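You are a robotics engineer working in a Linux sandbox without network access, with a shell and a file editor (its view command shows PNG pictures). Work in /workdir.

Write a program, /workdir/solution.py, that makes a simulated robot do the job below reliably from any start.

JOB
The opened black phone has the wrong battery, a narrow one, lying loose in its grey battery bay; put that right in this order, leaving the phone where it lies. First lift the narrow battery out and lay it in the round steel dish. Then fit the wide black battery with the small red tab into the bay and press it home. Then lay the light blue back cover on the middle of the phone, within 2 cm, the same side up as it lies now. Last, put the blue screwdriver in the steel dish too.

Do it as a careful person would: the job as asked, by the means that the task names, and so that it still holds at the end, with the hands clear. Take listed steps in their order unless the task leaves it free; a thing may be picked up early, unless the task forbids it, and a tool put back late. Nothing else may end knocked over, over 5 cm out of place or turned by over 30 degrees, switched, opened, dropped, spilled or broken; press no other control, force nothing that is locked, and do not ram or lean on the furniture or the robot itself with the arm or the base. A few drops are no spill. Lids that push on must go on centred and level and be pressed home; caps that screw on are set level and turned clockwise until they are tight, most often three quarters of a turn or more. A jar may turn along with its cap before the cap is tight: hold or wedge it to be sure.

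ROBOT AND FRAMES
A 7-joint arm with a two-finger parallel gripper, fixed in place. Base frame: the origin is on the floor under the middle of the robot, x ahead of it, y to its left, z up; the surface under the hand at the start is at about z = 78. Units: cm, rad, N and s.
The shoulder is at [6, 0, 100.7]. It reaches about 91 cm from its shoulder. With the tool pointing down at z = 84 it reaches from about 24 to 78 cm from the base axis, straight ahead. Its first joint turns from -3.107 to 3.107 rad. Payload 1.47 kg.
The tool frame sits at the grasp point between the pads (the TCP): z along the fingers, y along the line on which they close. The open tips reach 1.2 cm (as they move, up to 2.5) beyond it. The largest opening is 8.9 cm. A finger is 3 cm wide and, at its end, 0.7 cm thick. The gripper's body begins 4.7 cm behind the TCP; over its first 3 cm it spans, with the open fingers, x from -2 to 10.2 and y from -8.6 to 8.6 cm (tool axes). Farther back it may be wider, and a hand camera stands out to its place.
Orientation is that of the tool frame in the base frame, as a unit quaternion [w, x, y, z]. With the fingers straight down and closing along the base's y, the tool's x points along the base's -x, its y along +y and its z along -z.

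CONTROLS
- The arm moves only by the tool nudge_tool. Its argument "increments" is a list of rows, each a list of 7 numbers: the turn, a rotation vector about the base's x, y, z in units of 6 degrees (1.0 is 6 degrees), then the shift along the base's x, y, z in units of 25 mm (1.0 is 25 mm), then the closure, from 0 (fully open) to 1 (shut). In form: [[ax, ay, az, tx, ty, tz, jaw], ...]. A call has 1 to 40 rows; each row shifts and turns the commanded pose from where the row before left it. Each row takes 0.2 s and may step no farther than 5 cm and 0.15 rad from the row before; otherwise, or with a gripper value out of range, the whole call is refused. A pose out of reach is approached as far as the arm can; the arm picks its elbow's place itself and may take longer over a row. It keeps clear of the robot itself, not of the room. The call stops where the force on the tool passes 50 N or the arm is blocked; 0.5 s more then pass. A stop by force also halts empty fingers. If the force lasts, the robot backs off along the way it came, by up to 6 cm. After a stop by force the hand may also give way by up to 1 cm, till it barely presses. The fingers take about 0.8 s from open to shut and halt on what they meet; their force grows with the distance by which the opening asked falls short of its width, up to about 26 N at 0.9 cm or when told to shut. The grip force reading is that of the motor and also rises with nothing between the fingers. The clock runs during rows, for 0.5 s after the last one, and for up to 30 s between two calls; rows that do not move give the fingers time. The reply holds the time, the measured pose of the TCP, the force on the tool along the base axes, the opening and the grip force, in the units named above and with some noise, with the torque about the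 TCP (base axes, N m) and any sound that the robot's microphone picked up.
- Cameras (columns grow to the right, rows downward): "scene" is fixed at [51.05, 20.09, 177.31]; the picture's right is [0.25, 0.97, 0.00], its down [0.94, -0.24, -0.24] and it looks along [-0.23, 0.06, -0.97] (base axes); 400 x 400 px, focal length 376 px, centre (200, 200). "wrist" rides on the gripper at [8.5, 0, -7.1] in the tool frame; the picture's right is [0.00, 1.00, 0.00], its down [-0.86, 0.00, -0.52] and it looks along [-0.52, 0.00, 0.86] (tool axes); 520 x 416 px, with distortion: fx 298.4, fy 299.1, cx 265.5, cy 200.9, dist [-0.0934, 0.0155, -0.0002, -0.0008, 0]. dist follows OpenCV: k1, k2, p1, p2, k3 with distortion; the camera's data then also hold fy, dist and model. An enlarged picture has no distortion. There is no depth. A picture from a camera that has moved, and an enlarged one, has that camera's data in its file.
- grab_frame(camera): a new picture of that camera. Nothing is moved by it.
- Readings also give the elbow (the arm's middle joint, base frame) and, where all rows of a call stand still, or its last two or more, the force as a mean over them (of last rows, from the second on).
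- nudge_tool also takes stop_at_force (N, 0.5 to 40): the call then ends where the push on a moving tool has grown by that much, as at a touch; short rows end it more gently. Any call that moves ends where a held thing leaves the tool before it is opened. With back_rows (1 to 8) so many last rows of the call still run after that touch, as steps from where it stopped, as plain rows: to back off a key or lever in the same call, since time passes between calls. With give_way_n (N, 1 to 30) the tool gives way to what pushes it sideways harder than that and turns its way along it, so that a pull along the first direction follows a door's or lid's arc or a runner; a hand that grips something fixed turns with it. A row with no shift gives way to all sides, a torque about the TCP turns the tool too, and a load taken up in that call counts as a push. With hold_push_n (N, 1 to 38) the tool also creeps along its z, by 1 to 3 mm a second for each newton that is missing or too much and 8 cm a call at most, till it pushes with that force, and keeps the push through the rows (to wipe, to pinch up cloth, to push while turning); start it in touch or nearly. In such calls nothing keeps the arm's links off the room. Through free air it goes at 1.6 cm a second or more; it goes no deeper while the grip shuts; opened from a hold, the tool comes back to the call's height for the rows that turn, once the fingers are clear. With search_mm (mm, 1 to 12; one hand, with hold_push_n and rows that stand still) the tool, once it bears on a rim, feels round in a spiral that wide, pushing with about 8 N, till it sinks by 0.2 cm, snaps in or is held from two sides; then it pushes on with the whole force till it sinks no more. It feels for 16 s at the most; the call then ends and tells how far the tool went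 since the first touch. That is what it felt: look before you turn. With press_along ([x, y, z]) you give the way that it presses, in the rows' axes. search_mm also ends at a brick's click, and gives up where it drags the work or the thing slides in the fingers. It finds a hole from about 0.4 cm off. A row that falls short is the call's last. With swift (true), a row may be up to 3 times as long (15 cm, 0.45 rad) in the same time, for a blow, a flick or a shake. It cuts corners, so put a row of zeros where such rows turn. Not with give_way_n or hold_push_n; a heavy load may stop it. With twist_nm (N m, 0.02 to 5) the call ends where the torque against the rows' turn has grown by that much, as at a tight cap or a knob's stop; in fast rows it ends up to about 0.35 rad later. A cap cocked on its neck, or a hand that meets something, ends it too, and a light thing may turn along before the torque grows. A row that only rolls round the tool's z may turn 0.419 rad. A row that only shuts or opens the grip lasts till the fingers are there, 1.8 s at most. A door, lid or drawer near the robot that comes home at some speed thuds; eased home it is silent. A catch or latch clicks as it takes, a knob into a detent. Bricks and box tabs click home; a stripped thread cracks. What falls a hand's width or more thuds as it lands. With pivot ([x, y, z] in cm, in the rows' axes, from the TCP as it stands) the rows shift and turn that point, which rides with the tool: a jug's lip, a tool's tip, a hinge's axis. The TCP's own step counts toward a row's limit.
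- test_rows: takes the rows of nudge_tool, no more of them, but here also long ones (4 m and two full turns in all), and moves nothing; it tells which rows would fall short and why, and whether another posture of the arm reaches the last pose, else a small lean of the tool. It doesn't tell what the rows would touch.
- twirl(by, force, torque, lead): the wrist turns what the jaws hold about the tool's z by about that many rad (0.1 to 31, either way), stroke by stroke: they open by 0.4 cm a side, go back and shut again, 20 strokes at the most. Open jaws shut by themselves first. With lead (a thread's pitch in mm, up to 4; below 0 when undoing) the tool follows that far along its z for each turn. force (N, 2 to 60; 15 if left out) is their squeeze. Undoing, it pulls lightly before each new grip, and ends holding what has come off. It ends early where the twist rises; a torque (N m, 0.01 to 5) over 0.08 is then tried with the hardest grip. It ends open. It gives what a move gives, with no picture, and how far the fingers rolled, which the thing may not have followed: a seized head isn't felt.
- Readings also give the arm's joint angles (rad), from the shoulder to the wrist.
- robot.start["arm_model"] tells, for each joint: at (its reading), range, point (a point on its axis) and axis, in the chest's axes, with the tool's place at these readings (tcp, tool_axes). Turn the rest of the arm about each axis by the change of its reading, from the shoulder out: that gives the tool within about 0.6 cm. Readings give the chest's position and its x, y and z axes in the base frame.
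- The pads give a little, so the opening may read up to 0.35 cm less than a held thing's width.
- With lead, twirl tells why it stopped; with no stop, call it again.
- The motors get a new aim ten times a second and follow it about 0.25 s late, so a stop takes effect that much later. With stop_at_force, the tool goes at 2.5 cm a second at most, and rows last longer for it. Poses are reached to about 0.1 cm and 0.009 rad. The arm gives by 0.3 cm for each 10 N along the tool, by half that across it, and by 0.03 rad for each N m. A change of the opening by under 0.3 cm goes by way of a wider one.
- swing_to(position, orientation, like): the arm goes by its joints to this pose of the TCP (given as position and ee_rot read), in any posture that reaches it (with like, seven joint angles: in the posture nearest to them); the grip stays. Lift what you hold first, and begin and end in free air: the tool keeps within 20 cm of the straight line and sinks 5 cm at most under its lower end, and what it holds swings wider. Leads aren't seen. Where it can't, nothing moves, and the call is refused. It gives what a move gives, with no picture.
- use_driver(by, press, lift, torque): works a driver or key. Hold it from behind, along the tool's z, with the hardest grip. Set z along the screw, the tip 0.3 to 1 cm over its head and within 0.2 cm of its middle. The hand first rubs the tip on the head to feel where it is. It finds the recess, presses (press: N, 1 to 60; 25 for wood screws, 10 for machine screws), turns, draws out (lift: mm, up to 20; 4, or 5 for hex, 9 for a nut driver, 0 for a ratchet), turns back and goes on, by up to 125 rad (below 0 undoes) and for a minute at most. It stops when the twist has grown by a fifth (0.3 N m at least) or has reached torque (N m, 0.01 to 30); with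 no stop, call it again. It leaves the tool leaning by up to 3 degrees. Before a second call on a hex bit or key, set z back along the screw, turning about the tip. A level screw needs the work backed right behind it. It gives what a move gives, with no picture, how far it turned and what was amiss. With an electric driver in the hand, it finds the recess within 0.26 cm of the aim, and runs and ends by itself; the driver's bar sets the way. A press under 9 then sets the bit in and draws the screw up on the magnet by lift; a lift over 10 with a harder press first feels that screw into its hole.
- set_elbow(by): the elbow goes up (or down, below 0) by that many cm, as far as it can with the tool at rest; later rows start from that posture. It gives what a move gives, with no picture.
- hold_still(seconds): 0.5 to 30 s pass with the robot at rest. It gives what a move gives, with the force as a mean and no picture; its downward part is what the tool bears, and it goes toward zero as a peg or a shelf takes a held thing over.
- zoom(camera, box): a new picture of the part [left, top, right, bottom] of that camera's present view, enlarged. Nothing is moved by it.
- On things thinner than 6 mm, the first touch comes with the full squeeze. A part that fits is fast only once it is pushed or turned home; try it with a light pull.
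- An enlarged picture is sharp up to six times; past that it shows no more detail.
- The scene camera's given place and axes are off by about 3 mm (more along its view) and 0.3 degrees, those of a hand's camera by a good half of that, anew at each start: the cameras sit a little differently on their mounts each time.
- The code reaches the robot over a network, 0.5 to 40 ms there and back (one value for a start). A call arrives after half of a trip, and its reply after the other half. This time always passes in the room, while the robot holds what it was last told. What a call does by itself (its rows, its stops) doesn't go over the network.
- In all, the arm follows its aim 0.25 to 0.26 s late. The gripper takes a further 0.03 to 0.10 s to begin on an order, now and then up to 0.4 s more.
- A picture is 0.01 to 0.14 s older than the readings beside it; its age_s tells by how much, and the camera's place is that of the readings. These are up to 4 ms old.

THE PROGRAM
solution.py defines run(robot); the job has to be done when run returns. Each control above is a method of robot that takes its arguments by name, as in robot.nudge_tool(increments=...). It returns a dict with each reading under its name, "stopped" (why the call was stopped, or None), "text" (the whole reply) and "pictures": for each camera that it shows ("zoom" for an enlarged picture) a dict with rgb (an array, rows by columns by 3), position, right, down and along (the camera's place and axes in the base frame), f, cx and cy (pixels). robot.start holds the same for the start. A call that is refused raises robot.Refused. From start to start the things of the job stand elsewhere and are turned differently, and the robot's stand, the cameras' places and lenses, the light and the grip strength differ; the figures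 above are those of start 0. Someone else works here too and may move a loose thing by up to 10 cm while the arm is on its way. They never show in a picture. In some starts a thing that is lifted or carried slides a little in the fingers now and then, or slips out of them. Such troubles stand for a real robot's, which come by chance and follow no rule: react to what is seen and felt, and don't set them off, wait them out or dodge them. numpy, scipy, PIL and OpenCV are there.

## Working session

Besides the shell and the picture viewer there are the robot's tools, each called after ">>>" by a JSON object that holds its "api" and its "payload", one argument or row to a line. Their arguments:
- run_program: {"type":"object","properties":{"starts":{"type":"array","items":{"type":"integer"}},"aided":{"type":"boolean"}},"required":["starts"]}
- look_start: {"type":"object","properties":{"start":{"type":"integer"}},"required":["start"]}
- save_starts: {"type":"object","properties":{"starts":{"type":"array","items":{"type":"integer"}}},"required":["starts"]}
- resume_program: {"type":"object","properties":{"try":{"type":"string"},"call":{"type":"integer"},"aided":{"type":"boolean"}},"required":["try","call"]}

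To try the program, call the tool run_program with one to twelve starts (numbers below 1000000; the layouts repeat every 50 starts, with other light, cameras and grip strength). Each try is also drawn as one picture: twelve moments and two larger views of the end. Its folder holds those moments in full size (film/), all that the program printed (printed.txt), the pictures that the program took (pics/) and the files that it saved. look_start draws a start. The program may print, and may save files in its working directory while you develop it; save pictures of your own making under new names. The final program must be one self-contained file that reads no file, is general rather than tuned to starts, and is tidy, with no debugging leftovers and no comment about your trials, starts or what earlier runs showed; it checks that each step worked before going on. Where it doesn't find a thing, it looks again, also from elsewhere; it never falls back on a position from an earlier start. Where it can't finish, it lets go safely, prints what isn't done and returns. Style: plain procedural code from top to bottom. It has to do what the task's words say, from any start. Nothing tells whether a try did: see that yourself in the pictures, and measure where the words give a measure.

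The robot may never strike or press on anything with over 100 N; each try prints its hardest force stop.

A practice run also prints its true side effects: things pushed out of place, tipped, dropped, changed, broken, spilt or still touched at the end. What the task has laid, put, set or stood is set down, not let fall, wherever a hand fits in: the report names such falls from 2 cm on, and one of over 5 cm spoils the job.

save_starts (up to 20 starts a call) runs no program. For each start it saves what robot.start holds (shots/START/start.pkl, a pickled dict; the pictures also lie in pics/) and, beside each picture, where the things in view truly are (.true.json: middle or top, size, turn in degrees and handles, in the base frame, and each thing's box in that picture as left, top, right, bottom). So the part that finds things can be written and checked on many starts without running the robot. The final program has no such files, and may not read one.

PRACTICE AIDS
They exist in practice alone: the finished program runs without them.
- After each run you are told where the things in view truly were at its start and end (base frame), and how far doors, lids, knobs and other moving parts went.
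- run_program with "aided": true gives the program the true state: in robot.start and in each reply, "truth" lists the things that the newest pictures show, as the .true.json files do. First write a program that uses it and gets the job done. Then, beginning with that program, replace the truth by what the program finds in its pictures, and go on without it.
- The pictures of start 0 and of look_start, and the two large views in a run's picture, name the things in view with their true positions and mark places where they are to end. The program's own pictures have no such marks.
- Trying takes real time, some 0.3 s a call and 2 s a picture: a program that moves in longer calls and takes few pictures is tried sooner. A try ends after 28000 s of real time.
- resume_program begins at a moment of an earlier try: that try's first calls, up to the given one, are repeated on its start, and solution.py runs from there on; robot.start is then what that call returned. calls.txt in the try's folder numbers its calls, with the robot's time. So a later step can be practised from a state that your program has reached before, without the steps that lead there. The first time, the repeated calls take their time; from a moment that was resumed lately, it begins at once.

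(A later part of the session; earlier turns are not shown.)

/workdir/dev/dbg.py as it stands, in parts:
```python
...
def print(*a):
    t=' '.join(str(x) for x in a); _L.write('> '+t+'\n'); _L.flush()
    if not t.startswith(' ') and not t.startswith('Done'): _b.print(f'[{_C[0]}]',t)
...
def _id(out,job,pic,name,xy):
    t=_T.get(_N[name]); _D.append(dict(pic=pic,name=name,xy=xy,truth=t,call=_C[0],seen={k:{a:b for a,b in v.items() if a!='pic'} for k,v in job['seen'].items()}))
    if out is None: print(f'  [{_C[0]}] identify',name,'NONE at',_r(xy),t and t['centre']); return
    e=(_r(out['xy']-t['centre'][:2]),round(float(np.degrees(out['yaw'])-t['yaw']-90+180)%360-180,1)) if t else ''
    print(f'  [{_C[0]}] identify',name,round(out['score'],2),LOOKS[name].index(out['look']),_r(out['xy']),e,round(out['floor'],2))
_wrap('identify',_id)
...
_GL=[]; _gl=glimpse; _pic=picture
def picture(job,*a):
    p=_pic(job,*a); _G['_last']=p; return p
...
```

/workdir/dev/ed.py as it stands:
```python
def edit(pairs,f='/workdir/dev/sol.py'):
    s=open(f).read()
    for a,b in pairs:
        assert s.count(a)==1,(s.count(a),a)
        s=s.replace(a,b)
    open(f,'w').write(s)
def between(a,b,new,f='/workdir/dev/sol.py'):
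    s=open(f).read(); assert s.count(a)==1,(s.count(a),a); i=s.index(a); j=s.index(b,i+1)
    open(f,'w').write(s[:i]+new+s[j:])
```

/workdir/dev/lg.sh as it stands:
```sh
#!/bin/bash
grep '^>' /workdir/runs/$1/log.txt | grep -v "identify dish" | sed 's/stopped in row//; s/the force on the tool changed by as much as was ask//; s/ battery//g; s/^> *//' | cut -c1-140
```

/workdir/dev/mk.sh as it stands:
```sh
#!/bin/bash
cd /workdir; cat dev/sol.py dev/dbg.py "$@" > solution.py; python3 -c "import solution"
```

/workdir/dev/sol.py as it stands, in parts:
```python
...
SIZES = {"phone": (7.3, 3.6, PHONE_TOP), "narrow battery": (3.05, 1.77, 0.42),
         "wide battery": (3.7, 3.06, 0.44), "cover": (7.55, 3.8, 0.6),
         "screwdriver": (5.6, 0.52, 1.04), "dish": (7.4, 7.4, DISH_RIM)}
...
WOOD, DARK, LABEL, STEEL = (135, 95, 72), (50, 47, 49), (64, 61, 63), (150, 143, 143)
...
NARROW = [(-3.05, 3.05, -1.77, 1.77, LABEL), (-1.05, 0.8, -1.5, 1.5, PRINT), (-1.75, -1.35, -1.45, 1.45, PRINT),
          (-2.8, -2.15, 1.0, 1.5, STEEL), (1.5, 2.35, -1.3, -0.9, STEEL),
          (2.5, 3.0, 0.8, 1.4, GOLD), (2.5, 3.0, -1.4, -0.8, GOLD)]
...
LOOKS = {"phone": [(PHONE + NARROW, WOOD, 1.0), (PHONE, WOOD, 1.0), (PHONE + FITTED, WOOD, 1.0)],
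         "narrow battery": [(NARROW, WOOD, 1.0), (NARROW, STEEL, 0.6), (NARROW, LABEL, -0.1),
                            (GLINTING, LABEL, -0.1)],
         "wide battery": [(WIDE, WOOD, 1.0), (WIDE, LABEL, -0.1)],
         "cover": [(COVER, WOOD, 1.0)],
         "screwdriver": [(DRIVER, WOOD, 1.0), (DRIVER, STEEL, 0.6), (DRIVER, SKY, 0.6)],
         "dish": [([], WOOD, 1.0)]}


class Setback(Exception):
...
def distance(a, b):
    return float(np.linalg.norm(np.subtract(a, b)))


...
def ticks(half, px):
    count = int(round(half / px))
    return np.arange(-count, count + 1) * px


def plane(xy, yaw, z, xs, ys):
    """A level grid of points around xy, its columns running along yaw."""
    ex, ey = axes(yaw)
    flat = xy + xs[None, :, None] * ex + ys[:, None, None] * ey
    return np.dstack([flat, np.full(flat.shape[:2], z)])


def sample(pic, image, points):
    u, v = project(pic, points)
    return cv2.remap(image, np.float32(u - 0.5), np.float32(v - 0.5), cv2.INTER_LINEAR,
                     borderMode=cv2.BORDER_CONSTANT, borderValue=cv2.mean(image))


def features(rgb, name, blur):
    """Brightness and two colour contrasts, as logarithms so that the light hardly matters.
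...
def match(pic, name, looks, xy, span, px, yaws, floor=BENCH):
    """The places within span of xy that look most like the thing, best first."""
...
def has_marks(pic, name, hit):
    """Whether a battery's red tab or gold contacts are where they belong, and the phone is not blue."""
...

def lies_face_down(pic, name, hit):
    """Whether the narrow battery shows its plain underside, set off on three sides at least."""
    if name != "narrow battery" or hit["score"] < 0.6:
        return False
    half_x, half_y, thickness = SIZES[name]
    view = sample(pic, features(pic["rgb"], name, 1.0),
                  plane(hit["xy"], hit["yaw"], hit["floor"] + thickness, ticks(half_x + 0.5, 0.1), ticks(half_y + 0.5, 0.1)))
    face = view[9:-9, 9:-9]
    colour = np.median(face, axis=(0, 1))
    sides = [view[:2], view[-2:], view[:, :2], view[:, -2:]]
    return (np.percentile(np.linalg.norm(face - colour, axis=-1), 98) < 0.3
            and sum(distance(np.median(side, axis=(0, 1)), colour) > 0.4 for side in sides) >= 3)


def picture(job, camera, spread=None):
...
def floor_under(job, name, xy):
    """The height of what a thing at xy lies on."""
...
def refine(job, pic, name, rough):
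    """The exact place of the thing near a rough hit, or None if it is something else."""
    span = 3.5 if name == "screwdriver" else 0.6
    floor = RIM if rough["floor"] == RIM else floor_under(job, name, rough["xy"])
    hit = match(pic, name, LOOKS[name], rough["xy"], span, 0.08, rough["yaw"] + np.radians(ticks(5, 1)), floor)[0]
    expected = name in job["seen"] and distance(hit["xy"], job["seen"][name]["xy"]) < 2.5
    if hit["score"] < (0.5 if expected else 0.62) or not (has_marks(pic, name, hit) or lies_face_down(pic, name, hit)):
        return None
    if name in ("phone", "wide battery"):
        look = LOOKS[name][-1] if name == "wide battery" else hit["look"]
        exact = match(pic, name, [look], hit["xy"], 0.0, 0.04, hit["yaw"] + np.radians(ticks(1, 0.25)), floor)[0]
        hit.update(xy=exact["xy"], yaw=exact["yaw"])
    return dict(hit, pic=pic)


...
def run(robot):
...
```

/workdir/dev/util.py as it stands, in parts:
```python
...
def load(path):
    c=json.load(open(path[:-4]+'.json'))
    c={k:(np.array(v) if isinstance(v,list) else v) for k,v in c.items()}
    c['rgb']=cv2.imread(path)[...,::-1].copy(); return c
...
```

```bash
cd /workdir; dev/lg.sh 024_start15 | head -50; ls runs/024_start15/pics | head -60; cat dev/mont.py
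```

```text
[5] identify phone 0.73 0 [33.71, 48.07] ([-0.19, -0.03], 0.2) 78.0
[7] identify phone 0.72 0 [33.74, 48.21] ([-0.16, 0.11], 0.2) 78.0
[9] identify phone 0.75 0 [33.85, 47.93] ([-0.05, -0.17], 0.2) 78.0
bias [0.12, -0.15]
[13] identify phone 0.75 0 [33.94, 48.13] ([0.04, 0.03], 0.2) 78.0
[13] identify narrow 0.65 3 [33.88, 48.07] ([-0.02, -0.03], 0.0) 78.26
[18] glimpse narrow [-0.07, -0.07] 0.56
[19] stop  24:  [] [33.89, 48.12, 80.64] 4.25 [0.2, 0.2, 0.5]
[20] took narrow tip -0.02 3.53 27.7 [0.03, -0.0, 2.26] [45.0, 0.0, 0.0]
rim 6.9
Setback: TEST DROP narrow rim at [42.47, 25.87] -> ([39.9, 29.1, 78.5], 171)
[30] identify narrow NONE at [42.41, 25.79] [39.9, 29.1, 78.5]
[32] identify narrow NONE at [45.18, 19.29] [39.9, 29.1, 78.5]
[34] identify narrow NONE at [38.74, 23.19] [39.9, 29.1, 78.5]
[38] identify narrow NONE at [39.99, 36.89] [39.9, 29.1, 78.5]
[40] identify narrow NONE at [40.41, 29.07] [39.9, 29.1, 78.5]
[45] identify narrow NONE at [56.89, 28.8] [39.9, 29.1, 78.5]
[47] identify narrow NONE at [19.07, 28.79] [39.9, 29.1, 78.5]
[52] identify narrow NONE at [33.14, 50.12] [39.9, 29.1, 78.5]
Setback: the narrow is not to be seen
[62] identify narrow NONE at [42.41, 25.79] [39.9, 29.1, 78.5]
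[64] identify narrow NONE at [45.18, 19.29] [39.9, 29.1, 78.5]
[66] identify narrow NONE at [38.74, 23.19] [39.9, 29.1, 78.5]
[70] identify narrow NONE at [39.99, 36.89] [39.9, 29.1, 78.5]
[72] identify narrow NONE at [40.42, 29.15] [39.9, 29.1, 78.5]
[77] identify narrow NONE at [44.12, 15.02] [39.9, 29.1, 78.5]
[79] identify narrow NONE at [57.14, 28.76] [39.9, 29.1, 78.5]
[81] identify narrow NONE at [40.33, 58.45] [39.9, 29.1, 78.5]
[86] identify narrow NONE at [76.43, 26.05] [39.9, 29.1, 78.5]
QUIT the narrow is not to be seen
Not done: narrow into the dish; wide pressed home; cover onto the phone; screwdriver into the dish; cover still on the phone
calls 92 cpu 533
000_scene.json
000_scene.png
000_wrist.json
000_wrist.png
004_zoom.json
004_zoom.png
007_zoom.json
007_zoom.png
010_zoom.json
010_zoom.png
013_zoom.json
013_zoom.png
018_zoom.json
018_zoom.png
024_wrist.json
024_wrist.png
032_wrist.json
032_wrist.png
037_zoom.json
037_zoom.png
039_zoom.json
039_zoom.png
042_zoom.json
042_zoom.png
045_zoom.json
045_zoom.png
046_wrist.json
046_wrist.png
048_scene.json
048_scene.png
051_zoom.json
051_zoom.png
053_zoom.json
053_zoom.png
056_wrist.json
056_wrist.png
057_scene.json
057_scene.png
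060_zoom.json
060_zoom.png
062_zoom.json
062_zoom.png
065_wrist.json
065_wrist.png
066_scene.json
066_scene.png
069_zoom.json
069_zoom.png
071_wrist.json
071_wrist.png
072_scene.json
072_scene.png
075_wrist.json
075_wrist.png
076_scene.json
076_scene.png
079_zoom.json
079_zoom.png
081_zoom.json
081_zoom.png
import sys,cv2,numpy as np
out=sys.argv[1]; n=int(sys.argv[2]); fs=sys.argv[3:]
ims=[cv2.imread(f) for f in fs]
H=max(i.shape[0] for i in ims);W=max(i.shape[1] for i in ims)
ims=[cv2.copyMakeBorder(i,0,H-i.shape[0],0,W-i.shape[1],0) for i in ims]
for i,f in zip(ims,fs): cv2.putText(i,'/'.join(f.split('/')[1::2])[-34:],(4,14),0,0.45,(0,255,255),1)
while len(ims)%n: ims.append(ims[0]*0)
cv2.imwrite(out,np.vstack([np.hstack(ims[i:i+n]) for i in range(0,len(ims),n)]))
```

```bash
cd /workdir; python3 dev/mont.py dev/m0.png 2 runs/024_start15/pics/037_zoom.png runs/024_start15/pics/053_zoom.png
```

```text
(no output)
```

View /workdir/dev/m0.png

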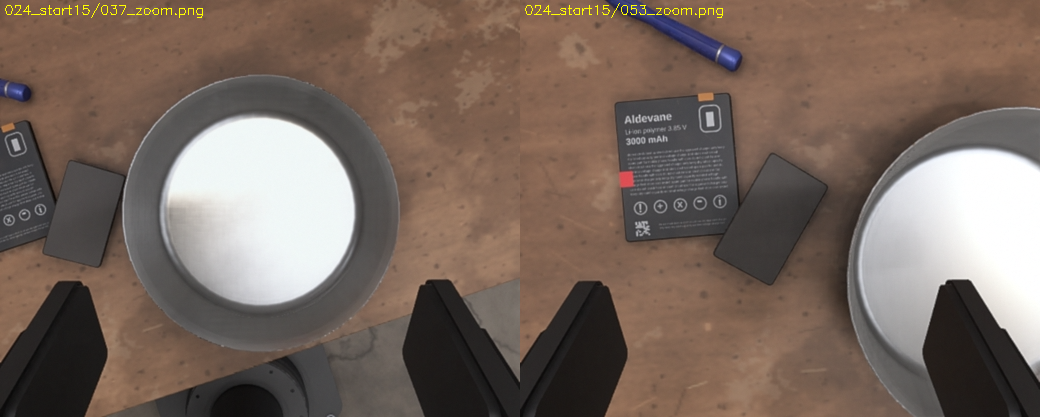

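```bash
cd /workdir/dev; cat g9.py; cat > g12.py <<'E'
import pickle,sys,numpy as np,cv2
import sol
from sol import *
D=pickle.load(open('/workdir/runs/024_start15/ident.pkl','rb'))
for d in D:
    if d['name']!='narrow battery' or d['call'] not in (30,38,40,72): continue
    job={'seen':d['seen']}; pic=d['pic']; name=d['name']
    for rough in match(pic,name,LOOKS[name],d['xy'],8.0,0.2,np.radians(np.arange(0,180,7.5)),78.0):
        hit=match(pic,name,LOOKS[name],rough['xy'],0.6,0.08,rough['yaw']+np.radians(ticks(5,1)),78.0)[0]
        hx,hy,th=SIZES[name]
        view = sample(pic, features(pic["rgb"], name, 1.0), plane(hit["xy"], hit["yaw"], hit["floor"] + th, ticks(hx + 0.5, 0.1), ticks(hy + 0.5, 0.1)))
        face=view[9:-9,9:-9]; colour=np.median(face,axis=(0,1)); sides=[view[:2],view[-2:],view[:,:2],view[:,-2:]]
        print(d['call'],np.round(rough['score'],2),np.round(hit['xy'],2),round(hit['score'],2),round(np.degrees(hit['yaw'])),round(float(np.percentile(np.linalg.norm(face-colour,axis=-1),98)),2),[round(distance(np.median(s,axis=(0,1)),colour),2) for s in sides])
E
python3 g12.py
```

```text
import sys,pickle,glob,numpy as np,cv2
from multiprocessing import Pool
sys.path.insert(0,'dev'); import sol; from sol import *
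cv2.setNumThreads(1)
def f(run):
    out=[]
    for d in pickle.load(open(run,'rb')):
        if d['name'] not in sys.argv[1].split(',') or not d['truth']: continue
        t=np.array(d['truth']['centre']); h=identify({'seen':d['seen']},d['pic'],d['name'],d['xy'])
        near=distance(d['xy'],t[:2])<5
        if h is None:
            if near: out.append(f"{run[5:-10]} {d['call']} {d['name']} MISS {t} tilt {d['truth']['tilt']}")
        else:
            e=distance(h['xy'],t[:2]); dz=h['floor']+SIZES[d['name']][2]/2-t[2]
            if e>0.5 or abs(dz)>0.7 or h['floor']==RIM or h['score']<0.62: out.append(f"{run[5:-10]} {d['call']} {d['name']} sc {h['score']:.2f} err {e:.2f} dz {dz:.1f} floor {h['floor']} near {near}")
    return out
if __name__=='__main__':
    runs=sorted(sum([glob.glob(f'runs/{p}/ident.pkl') for p in sys.argv[2:]],[]))
    for o in Pool().map(f,runs,1):
        for l in o: print(l)
30 0.63 [39.9  35.31] 0.52 36 0.57 [0.02, 0.05, 0.1, 0.64]
30 0.6 [39.96 29.1 ] 0.58 10 0.18 [0.38, 0.31, 0.5, 0.47]
30 0.57 [40.85 17.16] 0.5 230 0.25 [0.99, 0.3, 0.34, 0.93]
38 0.59 [39.77 35.52] 0.48 31 0.42 [0.0, 0.08, 0.03, 0.6]
38 0.55 [39.97 29.23] 0.53 17 0.52 [0.4, 0.31, 0.51, 0.41]
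38 0.45 [47.76 35.32] 0.36 52 0.07 [0.03, 0.04, 0.05, 0.04]
40 0.62 [39.9  35.33] 0.51 36 0.53 [0.06, 0.03, 0.1, 0.64]
40 0.6 [39.9 29. ] 0.57 190 0.28 [0.36, 0.4, 0.45, 0.5]
40 0.45 [27.98 31.89] 0.48 29 0.28 [1.17, 0.29, 0.99, 1.09]
72 0.62 [39.9  35.32] 0.51 35 0.55 [0.06, 0.02, 0.11, 0.63]
72 0.59 [39.92 29.01] 0.57 370 0.27 [0.39, 0.35, 0.51, 0.46]
72 0.44 [27.95 32.04] 0.48 29 0.28 [1.17, 0.3, 0.99, 1.05]
```

```bash
cd /workdir; cat > dev/g13.py <<'E'
import sys,pickle,glob,numpy as np,cv2
from multiprocessing import Pool
sys.path.insert(0,'dev'); import sol; from sol import *
cv2.setNumThreads(1)
name='narrow battery'
def f(run):
    out=[]
    for d in pickle.load(open(run,'rb')):
        if d['name']!=name or not d['truth']: continue
        job={'seen':d['seen']}; pic=d['pic']; t=d['truth']
        if t['tilt']<90 and distance(d['xy'],t['centre'][:2])<3: continue
        fl=floor_under(job,name,d['xy'])
        for rough in match(pic,name,LOOKS[name],d['xy'],8.0,0.2,np.radians(np.arange(0,180,7.5)),fl):
            if rough['score']<0.45: continue
            floor=floor_under(job,name,rough['xy'])
            hit=match(pic,name,[(NARROW[:1],g,0.5) for g in (WOOD,STEEL)],rough['xy'],0.6,0.08,rough['yaw']+np.radians(ticks(9,1.5)),floor)[0]
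            hx,hy,th=SIZES[name]
            view = sample(pic, features(pic["rgb"], name, 1.0), plane(hit["xy"], hit["yaw"], hit["floor"] + th, ticks(hx + 0.5, 0.1), ticks(hy + 0.5, 0.1)))
            face=view[9:-9,9:-9]; colour=np.median(face,axis=(0,1)); sides=[view[:2],view[-2:],view[:,:2],view[:,-2:]]
            true=distance(hit['xy'],t['centre'][:2])<0.8
            pl=float(np.percentile(np.linalg.norm(face-colour,axis=-1),98))
            sd=sorted(round(distance(np.median(s,axis=(0,1)),colour),2) for s in sides)
            if (true and t['tilt']>90) or (not true and hit['score']>0.6 and pl<0.5):
                out.append(f"{'T' if true else 'F'} {hit['score']:.2f} plain {pl:.2f} sides {sd} {run[5:-10]} {d['call']} {np.round(hit['xy'],1)}")
    return out
if __name__=='__main__':
    runs=sorted(sum([glob.glob(f'runs/{p}/ident.pkl') for p in sys.argv[1:]],[]))
    L=sum(Pool().map(f,runs,1),[])
    for l in sorted(L,reverse=True): print(l)
E
time python3 dev/g13.py '019_*' '020_*' '024_*' '018_*' '017_*'
```

```text
T 0.93 plain 0.09 sides [0.61, 0.72, 1.0, 1.05] 024_start6 29 [58.2 25.9]
T 0.91 plain 0.07 sides [0.51, 0.6, 0.65, 0.68] 020_start21 89 [46.7 10.5]
T 0.91 plain 0.05 sides [0.45, 0.58, 0.59, 0.64] 020_start21 75 [48.8  9.1]
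T 0.91 plain 0.05 sides [0.45, 0.47, 0.53, 0.53] 020_start21 58 [52.2 14.9]
T 0.91 plain 0.04 sides [0.46, 0.47, 0.52, 0.52] 020_start21 56 [52.2 14.9]
T 0.90 plain 0.10 sides [0.45, 0.5, 0.51, 0.51] 019_start4 60 [43.2 31.3]
T 0.90 plain 0.09 sides [0.46, 0.51, 0.52, 0.53] 019_start4 91 [43.2 31.3]
T 0.90 plain 0.09 sides [0.46, 0.51, 0.52, 0.52] 019_start4 279 [43.2 31.3]
T 0.90 plain 0.09 sides [0.46, 0.49, 0.52, 0.52] 019_start4 159 [43.1 31.3]
T 0.90 plain 0.09 sides [0.46, 0.49, 0.51, 0.52] 019_start4 190 [43.1 31.3]
T 0.90 plain 0.09 sides [0.45, 0.51, 0.52, 0.53] 019_start4 247 [43.2 31.3]
T 0.90 plain 0.09 sides [0.45, 0.5, 0.51, 0.52] 019_start4 125 [43.2 31.3]
T 0.90 plain 0.08 sides [0.52, 0.65, 0.95, 1.09] 024_start6 31 [58.2 25.9]
T 0.90 plain 0.07 sides [0.5, 0.51, 0.55, 0.64] 020_start21 119 [48.8 13. ]
T 0.89 plain 0.09 sides [0.46, 0.5, 0.52, 0.52] 019_start4 30 [43.1 31.3]
T 0.89 plain 0.09 sides [0.45, 0.51, 0.52, 0.52] 019_start4 219 [43.2 31.3]
T 0.88 plain 0.09 sides [0.41, 0.51, 0.51, 0.56] 019_start4 58 [43.2 31.3]
T 0.88 plain 0.09 sides [0.41, 0.51, 0.51, 0.56] 019_start4 217 [43.2 31.3]
T 0.88 plain 0.09 sides [0.41, 0.5, 0.51, 0.56] 019_start4 188 [43.2 31.3]
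T 0.88 plain 0.09 sides [0.4, 0.5, 0.52, 0.56] 019_start4 157 [43.2 31.3]
T 0.88 plain 0.08 sides [0.55, 0.87, 1.0, 1.21] 020_start21 137 [59.9  9.5]
T 0.88 plain 0.08 sides [0.41, 0.5, 0.5, 0.56] 019_start4 277 [43.2 31.3]
T 0.88 plain 0.08 sides [0.41, 0.49, 0.5, 0.56] 019_start4 89 [43.2 31.3]
T 0.88 plain 0.08 sides [0.4, 0.51, 0.51, 0.55] 019_start4 123 [43.2 31.4]
T 0.88 plain 0.08 sides [0.4, 0.5, 0.5, 0.56] 019_start4 245 [43.2 31.3]
T 0.87 plain 0.15 sides [0.51, 0.64, 1.04, 1.26] 024_start8 58 [54.1 16.3]
T 0.87 plain 0.11 sides [0.49, 0.84, 0.87, 1.07] 024_start12 47 [55.2  3.2]
T 0.87 plain 0.08 sides [0.42, 0.49, 0.49, 0.56] 019_start4 28 [43.2 31.3]
T 0.85 plain 0.11 sides [0.47, 0.53, 0.59, 0.61] 020_start21 103 [50.3 11.1]
T 0.85 plain 0.05 sides [0.45, 0.5, 0.58, 0.63] 020_start21 105 [50.2 11.1]
T 0.84 plain 0.08 sides [0.47, 0.53, 0.96, 1.05] 024_start8 56 [54.1 16.3]
T 0.83 plain 0.20 sides [0.4, 0.52, 0.53, 0.54] 019_start4 283 [43.2 31.2]
T 0.83 plain 0.20 sides [0.4, 0.51, 0.54, 0.54] 019_start4 95 [43.2 31.3]
T 0.83 plain 0.19 sides [0.4, 0.52, 0.53, 0.54] 019_start4 129 [43.2 31.3]
T 0.83 plain 0.19 sides [0.4, 0.52, 0.53, 0.53] 019_start4 163 [43.2 31.3]
T 0.83 plain 0.19 sides [0.39, 0.53, 0.53, 0.54] 019_start4 34 [43.2 31.3]
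T 0.83 plain 0.18 sides [0.4, 0.49, 0.53, 0.53] 019_start4 223 [43.2 31.2]
T 0.83 plain 0.18 sides [0.39, 0.5, 0.53, 0.54] 019_start4 251 [43.2 31.3]
T 0.83 plain 0.18 sides [0.39, 0.5, 0.53, 0.54] 019_start4 194 [43.1 31.3]
T 0.82 plain 0.18 sides [0.39, 0.51, 0.52, 0.54] 019_start4 64 [43.2 31.3]
T 0.82 plain 0.09 sides [0.45, 0.57, 0.57, 0.6] 020_start21 73 [48.8  9. ]
T 0.75 plain 0.37 sides [0.69, 0.74, 0.92, 1.05] 024_start12 45 [55.2  3.4]
T 0.72 plain 0.54 sides [0.03, 0.62, 0.77, 0.97] 024_start6 27 [58.  26.4]
T 0.70 plain 0.13 sides [0.36, 0.42, 0.46, 0.5] 024_start15 34 [40.1 29.1]
T 0.70 plain 0.13 sides [0.35, 0.43, 0.46, 0.49] 024_start15 66 [40.1 29.1]
T 0.69 plain 0.17 sides [0.3, 0.39, 0.46, 0.51] 024_start15 30 [40. 29.]
T 0.69 plain 0.16 sides [0.31, 0.39, 0.44, 0.51] 024_start15 62 [40. 29.]
T 0.66 plain 0.27 sides [0.35, 0.39, 0.46, 0.51] 024_start15 72 [39.9 29. ]
T 0.65 plain 0.28 sides [0.36, 0.4, 0.44, 0.5] 024_start15 40 [39.9 29. ]
T 0.62 plain 0.44 sides [0.35, 0.41, 0.46, 0.53] 019_start4 43 [43.1 31.7]
T 0.61 plain 0.47 sides [0.33, 0.42, 0.47, 0.51] 019_start4 172 [43.1 31.7]
T 0.61 plain 0.45 sides [0.33, 0.42, 0.47, 0.52] 019_start4 260 [43.1 31.7]
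T 0.59 plain 0.50 sides [0.31, 0.43, 0.48, 0.52] 019_start4 203 [43.1 31.8]
T 0.59 plain 0.50 sides [0.28, 0.43, 0.47, 0.52] 019_start4 104 [43.1 31.7]
T 0.58 plain 0.10 sides [0.34, 0.39, 0.41, 0.51] 024_start15 38 [40.  29.1]
T 0.58 plain 0.10 sides [0.32, 0.38, 0.42, 0.52] 024_start15 70 [39.9 29.1]
T 0.55 plain 0.52 sides [0.25, 0.43, 0.46, 0.51] 019_start4 292 [43.1 31.8]
T 0.55 plain 0.51 sides [0.27, 0.44, 0.46, 0.52] 019_start4 73 [43.1 31.8]
T 0.54 plain 0.52 sides [0.32, 0.43, 0.45, 0.52] 019_start4 138 [43.1 31.7]
T 0.54 plain 0.52 sides [0.3, 0.45, 0.45, 0.51] 019_start4 230 [43.1 31.8]
T 0.45 plain 0.56 sides [0.27, 0.44, 0.48, 0.57] 020_start21 71 [49.2  9.5]
T 0.41 plain 0.50 sides [0.06, 0.3, 0.31, 0.54] 024_start15 32 [39.9 28.8]
T 0.41 plain 0.47 sides [0.04, 0.32, 0.33, 0.54] 024_start15 64 [39.9 28.9]
F 0.73 plain 0.19 sides [0.15, 0.63, 0.87, 0.98] 019_start4 165 [22.  17.6]
F 0.72 plain 0.19 sides [0.14, 0.64, 0.86, 0.97] 019_start4 131 [22.  17.5]
F 0.72 plain 0.17 sides [0.15, 0.57, 0.87, 0.97] 019_start4 97 [22.1 17.5]
F 0.70 plain 0.12 sides [0.15, 0.49, 0.57, 0.76] 020_start3 148 [ 4.7 27.2]
F 0.67 plain 0.07 sides [0.01, 0.76, 1.07, 1.32] 020_start3 77 [22.2 -9.3]
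F 0.66 plain 0.23 sides [0.12, 0.55, 0.67, 0.75] 024_start15 47 [15.7 26.2]
F 0.65 plain 0.27 sides [0.29, 0.68, 0.94, 1.24] 019_start4 106 [34.8 27.1]
F 0.65 plain 0.08 sides [0.16, 0.39, 0.61, 0.78] 020_start3 193 [ 3.5 27.4]
F 0.64 plain 0.28 sides [0.29, 0.93, 1.04, 1.22] 019_start4 75 [34.7 27.1]
F 0.64 plain 0.26 sides [0.29, 0.81, 0.93, 1.23] 019_start4 45 [34.7 27.1]
F 0.63 plain 0.49 sides [0.09, 0.62, 0.65, 0.65] 019_start4 58 [43.7 39.4]
F 0.63 plain 0.24 sides [0.28, 0.55, 0.97, 1.1] 024_start15 81 [44.8 46.5]
F 0.62 plain 0.48 sides [0.03, 0.58, 0.6, 0.65] 019_start4 260 [43.7 39.5]
F 0.62 plain 0.46 sides [0.02, 0.59, 0.6, 0.65] 019_start4 172 [43.7 39.5]
F 0.62 plain 0.28 sides [0.29, 0.8, 0.99, 1.18] 024_start15 40 [27.8 31.9]
F 0.62 plain 0.27 sides [0.29, 0.93, 1.07, 1.24] 019_start4 262 [34.7 26.8]
F 0.62 plain 0.26 sides [0.31, 0.93, 1.14, 1.32] 024_start15 30 [40.9 17.6]
F 0.62 plain 0.26 sides [0.29, 0.93, 1.09, 1.24] 019_start4 294 [34.5 26.8]
F 0.62 plain 0.25 sides [0.31, 0.93, 1.1, 1.35] 024_start15 62 [40.9 17.6]
F 0.62 plain 0.20 sides [0.15, 0.61, 0.91, 0.98] 019_start4 201 [58.2 19.9]
F 0.61 plain 0.49 sides [0.04, 0.58, 0.61, 0.64] 019_start4 73 [43.7 39.5]
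F 0.61 plain 0.48 sides [0.04, 0.59, 0.6, 0.65] 019_start4 138 [43.7 39.6]
F 0.61 plain 0.48 sides [0.03, 0.59, 0.59, 0.65] 019_start4 292 [43.7 39.6]
F 0.61 plain 0.48 sides [0.03, 0.58, 0.61, 0.64] 019_start4 203 [43.7 39.5]
F 0.61 plain 0.48 sides [0.03, 0.57, 0.61, 0.65] 019_start4 43 [43.8 39.5]
F 0.61 plain 0.47 sides [0.03, 0.59, 0.6, 0.65] 019_start4 230 [43.7 39.6]
F 0.61 plain 0.47 sides [0.02, 0.57, 0.6, 0.65] 019_start4 104 [43.7 39.5]
F 0.61 plain 0.34 sides [0.06, 0.51, 0.97, 1.4] 020_start3 77 [27.9 -6.4]
F 0.61 plain 0.26 sides [0.26, 0.95, 1.0, 1.07] 019_start4 232 [48.5 36.5]
F 0.61 plain 0.24 sides [0.25, 0.68, 0.98, 1.03] 019_start4 41 [48.2 36.8]
F 0.61 plain 0.22 sides [0.23, 0.57, 0.93, 0.94] 024_start15 52 [20.3 48. ]
F 0.61 plain 0.08 sides [0.05, 0.1, 0.1, 0.1] 020_start13 66 [56.8 28.5]
F 0.61 plain 0.07 sides [0.04, 0.85, 1.14, 1.29] 020_start3 120 [22.6 -8.1]
F 0.60 plain 0.50 sides [0.03, 0.74, 0.82, 0.82] 020_start3 114 [49.4 -7.1]
F 0.60 plain 0.47 sides [0.04, 0.7, 0.74, 0.81] 020_start13 101 [37.5 33.1]
F 0.60 plain 0.33 sides [0.34, 0.81, 0.93, 1.07] 024_start15 70 [27.2 37.9]
F 0.60 plain 0.23 sides [0.25, 0.65, 0.99, 1.12] 019_start4 283 [31.  33.7]
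F 0.60 plain 0.18 sides [0.05, 0.36, 1.38, 1.41] 020_start3 120 [28.  -3.1]
F 0.60 plain 0.13 sides [0.06, 0.32, 1.41, 1.54] 020_start3 164 [28.  -2.7]
F 0.60 plain 0.08 sides [0.06, 0.09, 0.1, 0.1] 020_start13 103 [56.7 28.5]
real	6m33.516s
user	12m41.447s
sys	0m7.486s
```

```bash
cd /workdir/dev; python3 - <<'E'
from ed import *
between('def lies_face_down','def picture(job','''def face_down(pic, rough, floor):
    """The narrow battery's place if it shows its plain underside near a rough hit, else None."""
    name = "narrow battery"
    half_x, half_y, thickness = SIZES[name]
    hit = match(pic, name, UNDERSIDE, rough["xy"], 0.6, 0.08, rough["yaw"] + np.radians(ticks(9, 1.5)), floor)[0]
    points = plane(hit["xy"], hit["yaw"], floor + thickness, ticks(half_x + 0.5, 0.1), ticks(half_y + 0.5, 0.1))
    view = sample(pic, features(pic["rgb"], name, 1.0), points)
    face, sides = view[9:-9, 9:-9], [view[:2], view[-2:], view[:, :2], view[:, -2:]]
    colour = np.median(face, axis=(0, 1))
    plain = np.percentile(np.linalg.norm(face - colour, axis=-1), 98) < 0.22
    set_off = all(distance(np.median(side, axis=(0, 1)), colour) > 0.27 for side in sides)
    return dict(hit, pic=pic) if plain and hit["score"] > (0.62 if set_off else 0.78) else None


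''')
edit([('''    if hit["score"] < (0.5 if expected else 0.62) or not (has_marks(pic, name, hit) or lies_face_down(pic, name, hit)):
        return None
''','''    if hit["score"] < (0.5 if expected else 0.62) or not has_marks(pic, name, hit):
        return face_down(pic, rough, floor) if name == "narrow battery" else None
'''),
('''         "dish": [([], WOOD, 1.0)]}
''','''         "dish": [([], WOOD, 1.0)]}
UNDERSIDE = [(NARROW[:1], WOOD, 0.5), (NARROW[:1], STEEL, 0.5)]
''')])
edit([("LOOKS[name].index(out['look'])","(LOOKS[name]+UNDERSIDE).index(out['look'])")],'/workdir/dev/dbg.py')
E
cd ..; (timeout 560 python3 dev/g9.py "narrow battery" '024_*' '020_start21' ) 2>&1 | tail -40
```

```text
024_start10 62 narrow battery sc 0.80 err 0.09 dz 0.0 floor 82.3 near True
024_start12 29 narrow battery sc 0.79 err 0.07 dz 0.0 floor 82.3 near True
024_start12 45 narrow battery MISS [55.3  3.2 78.6] tilt 180
024_start15 40 narrow battery MISS [39.9 29.1 78.5] tilt 171
024_start15 72 narrow battery MISS [39.9 29.1 78.5] tilt 171
024_start6 27 narrow battery MISS [58.2 26.  78.6] tilt 180
```

```bash
cd /workdir/dev; python3 - <<'E'
from ed import *
edit([('''98) < 0.22
    set_off = all(distance(np.median(side, axis=(0, 1)), colour) > 0.27 for side in sides)
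    return dict(hit, pic=pic) if plain and hit["score"] > (0.62 if set_off else 0.78) else None
''','''98) < 0.3
    on_bench = all(0.27 < distance(np.median(side, axis=(0, 1)), colour) < 0.75 for side in sides)
    return dict(hit, pic=pic) if plain and hit["score"] > (0.6 if on_bench else 0.78) else None
''')])
E
cd ..; (timeout 560 python3 dev/g9.py "narrow battery" '024_start15' '020_start3' '020_start13' ) 2>&1 | tail -40; dev/mk.sh
```

```text
020_start13 56 narrow battery sc 0.79 err 0.08 dz 0.0 floor 82.3 near True
020_start13 58 narrow battery sc 0.80 err 0.10 dz 0.0 floor 82.3 near False
020_start13 60 narrow battery MISS [58.3 15.6 82.5] tilt 0
020_start13 93 narrow battery sc 0.79 err 0.08 dz 0.0 floor 82.3 near True
020_start13 95 narrow battery sc 0.80 err 0.10 dz 0.0 floor 82.3 near False
020_start13 97 narrow battery MISS [58.3 15.6 82.5] tilt 0
020_start3 69 narrow battery sc 0.77 err 0.08 dz 0.0 floor 82.3 near True
020_start3 71 narrow battery sc 0.80 err 0.08 dz 0.0 floor 82.3 near False
020_start3 73 narrow battery MISS [ 47.6 -19.3  82.5] tilt 0
```

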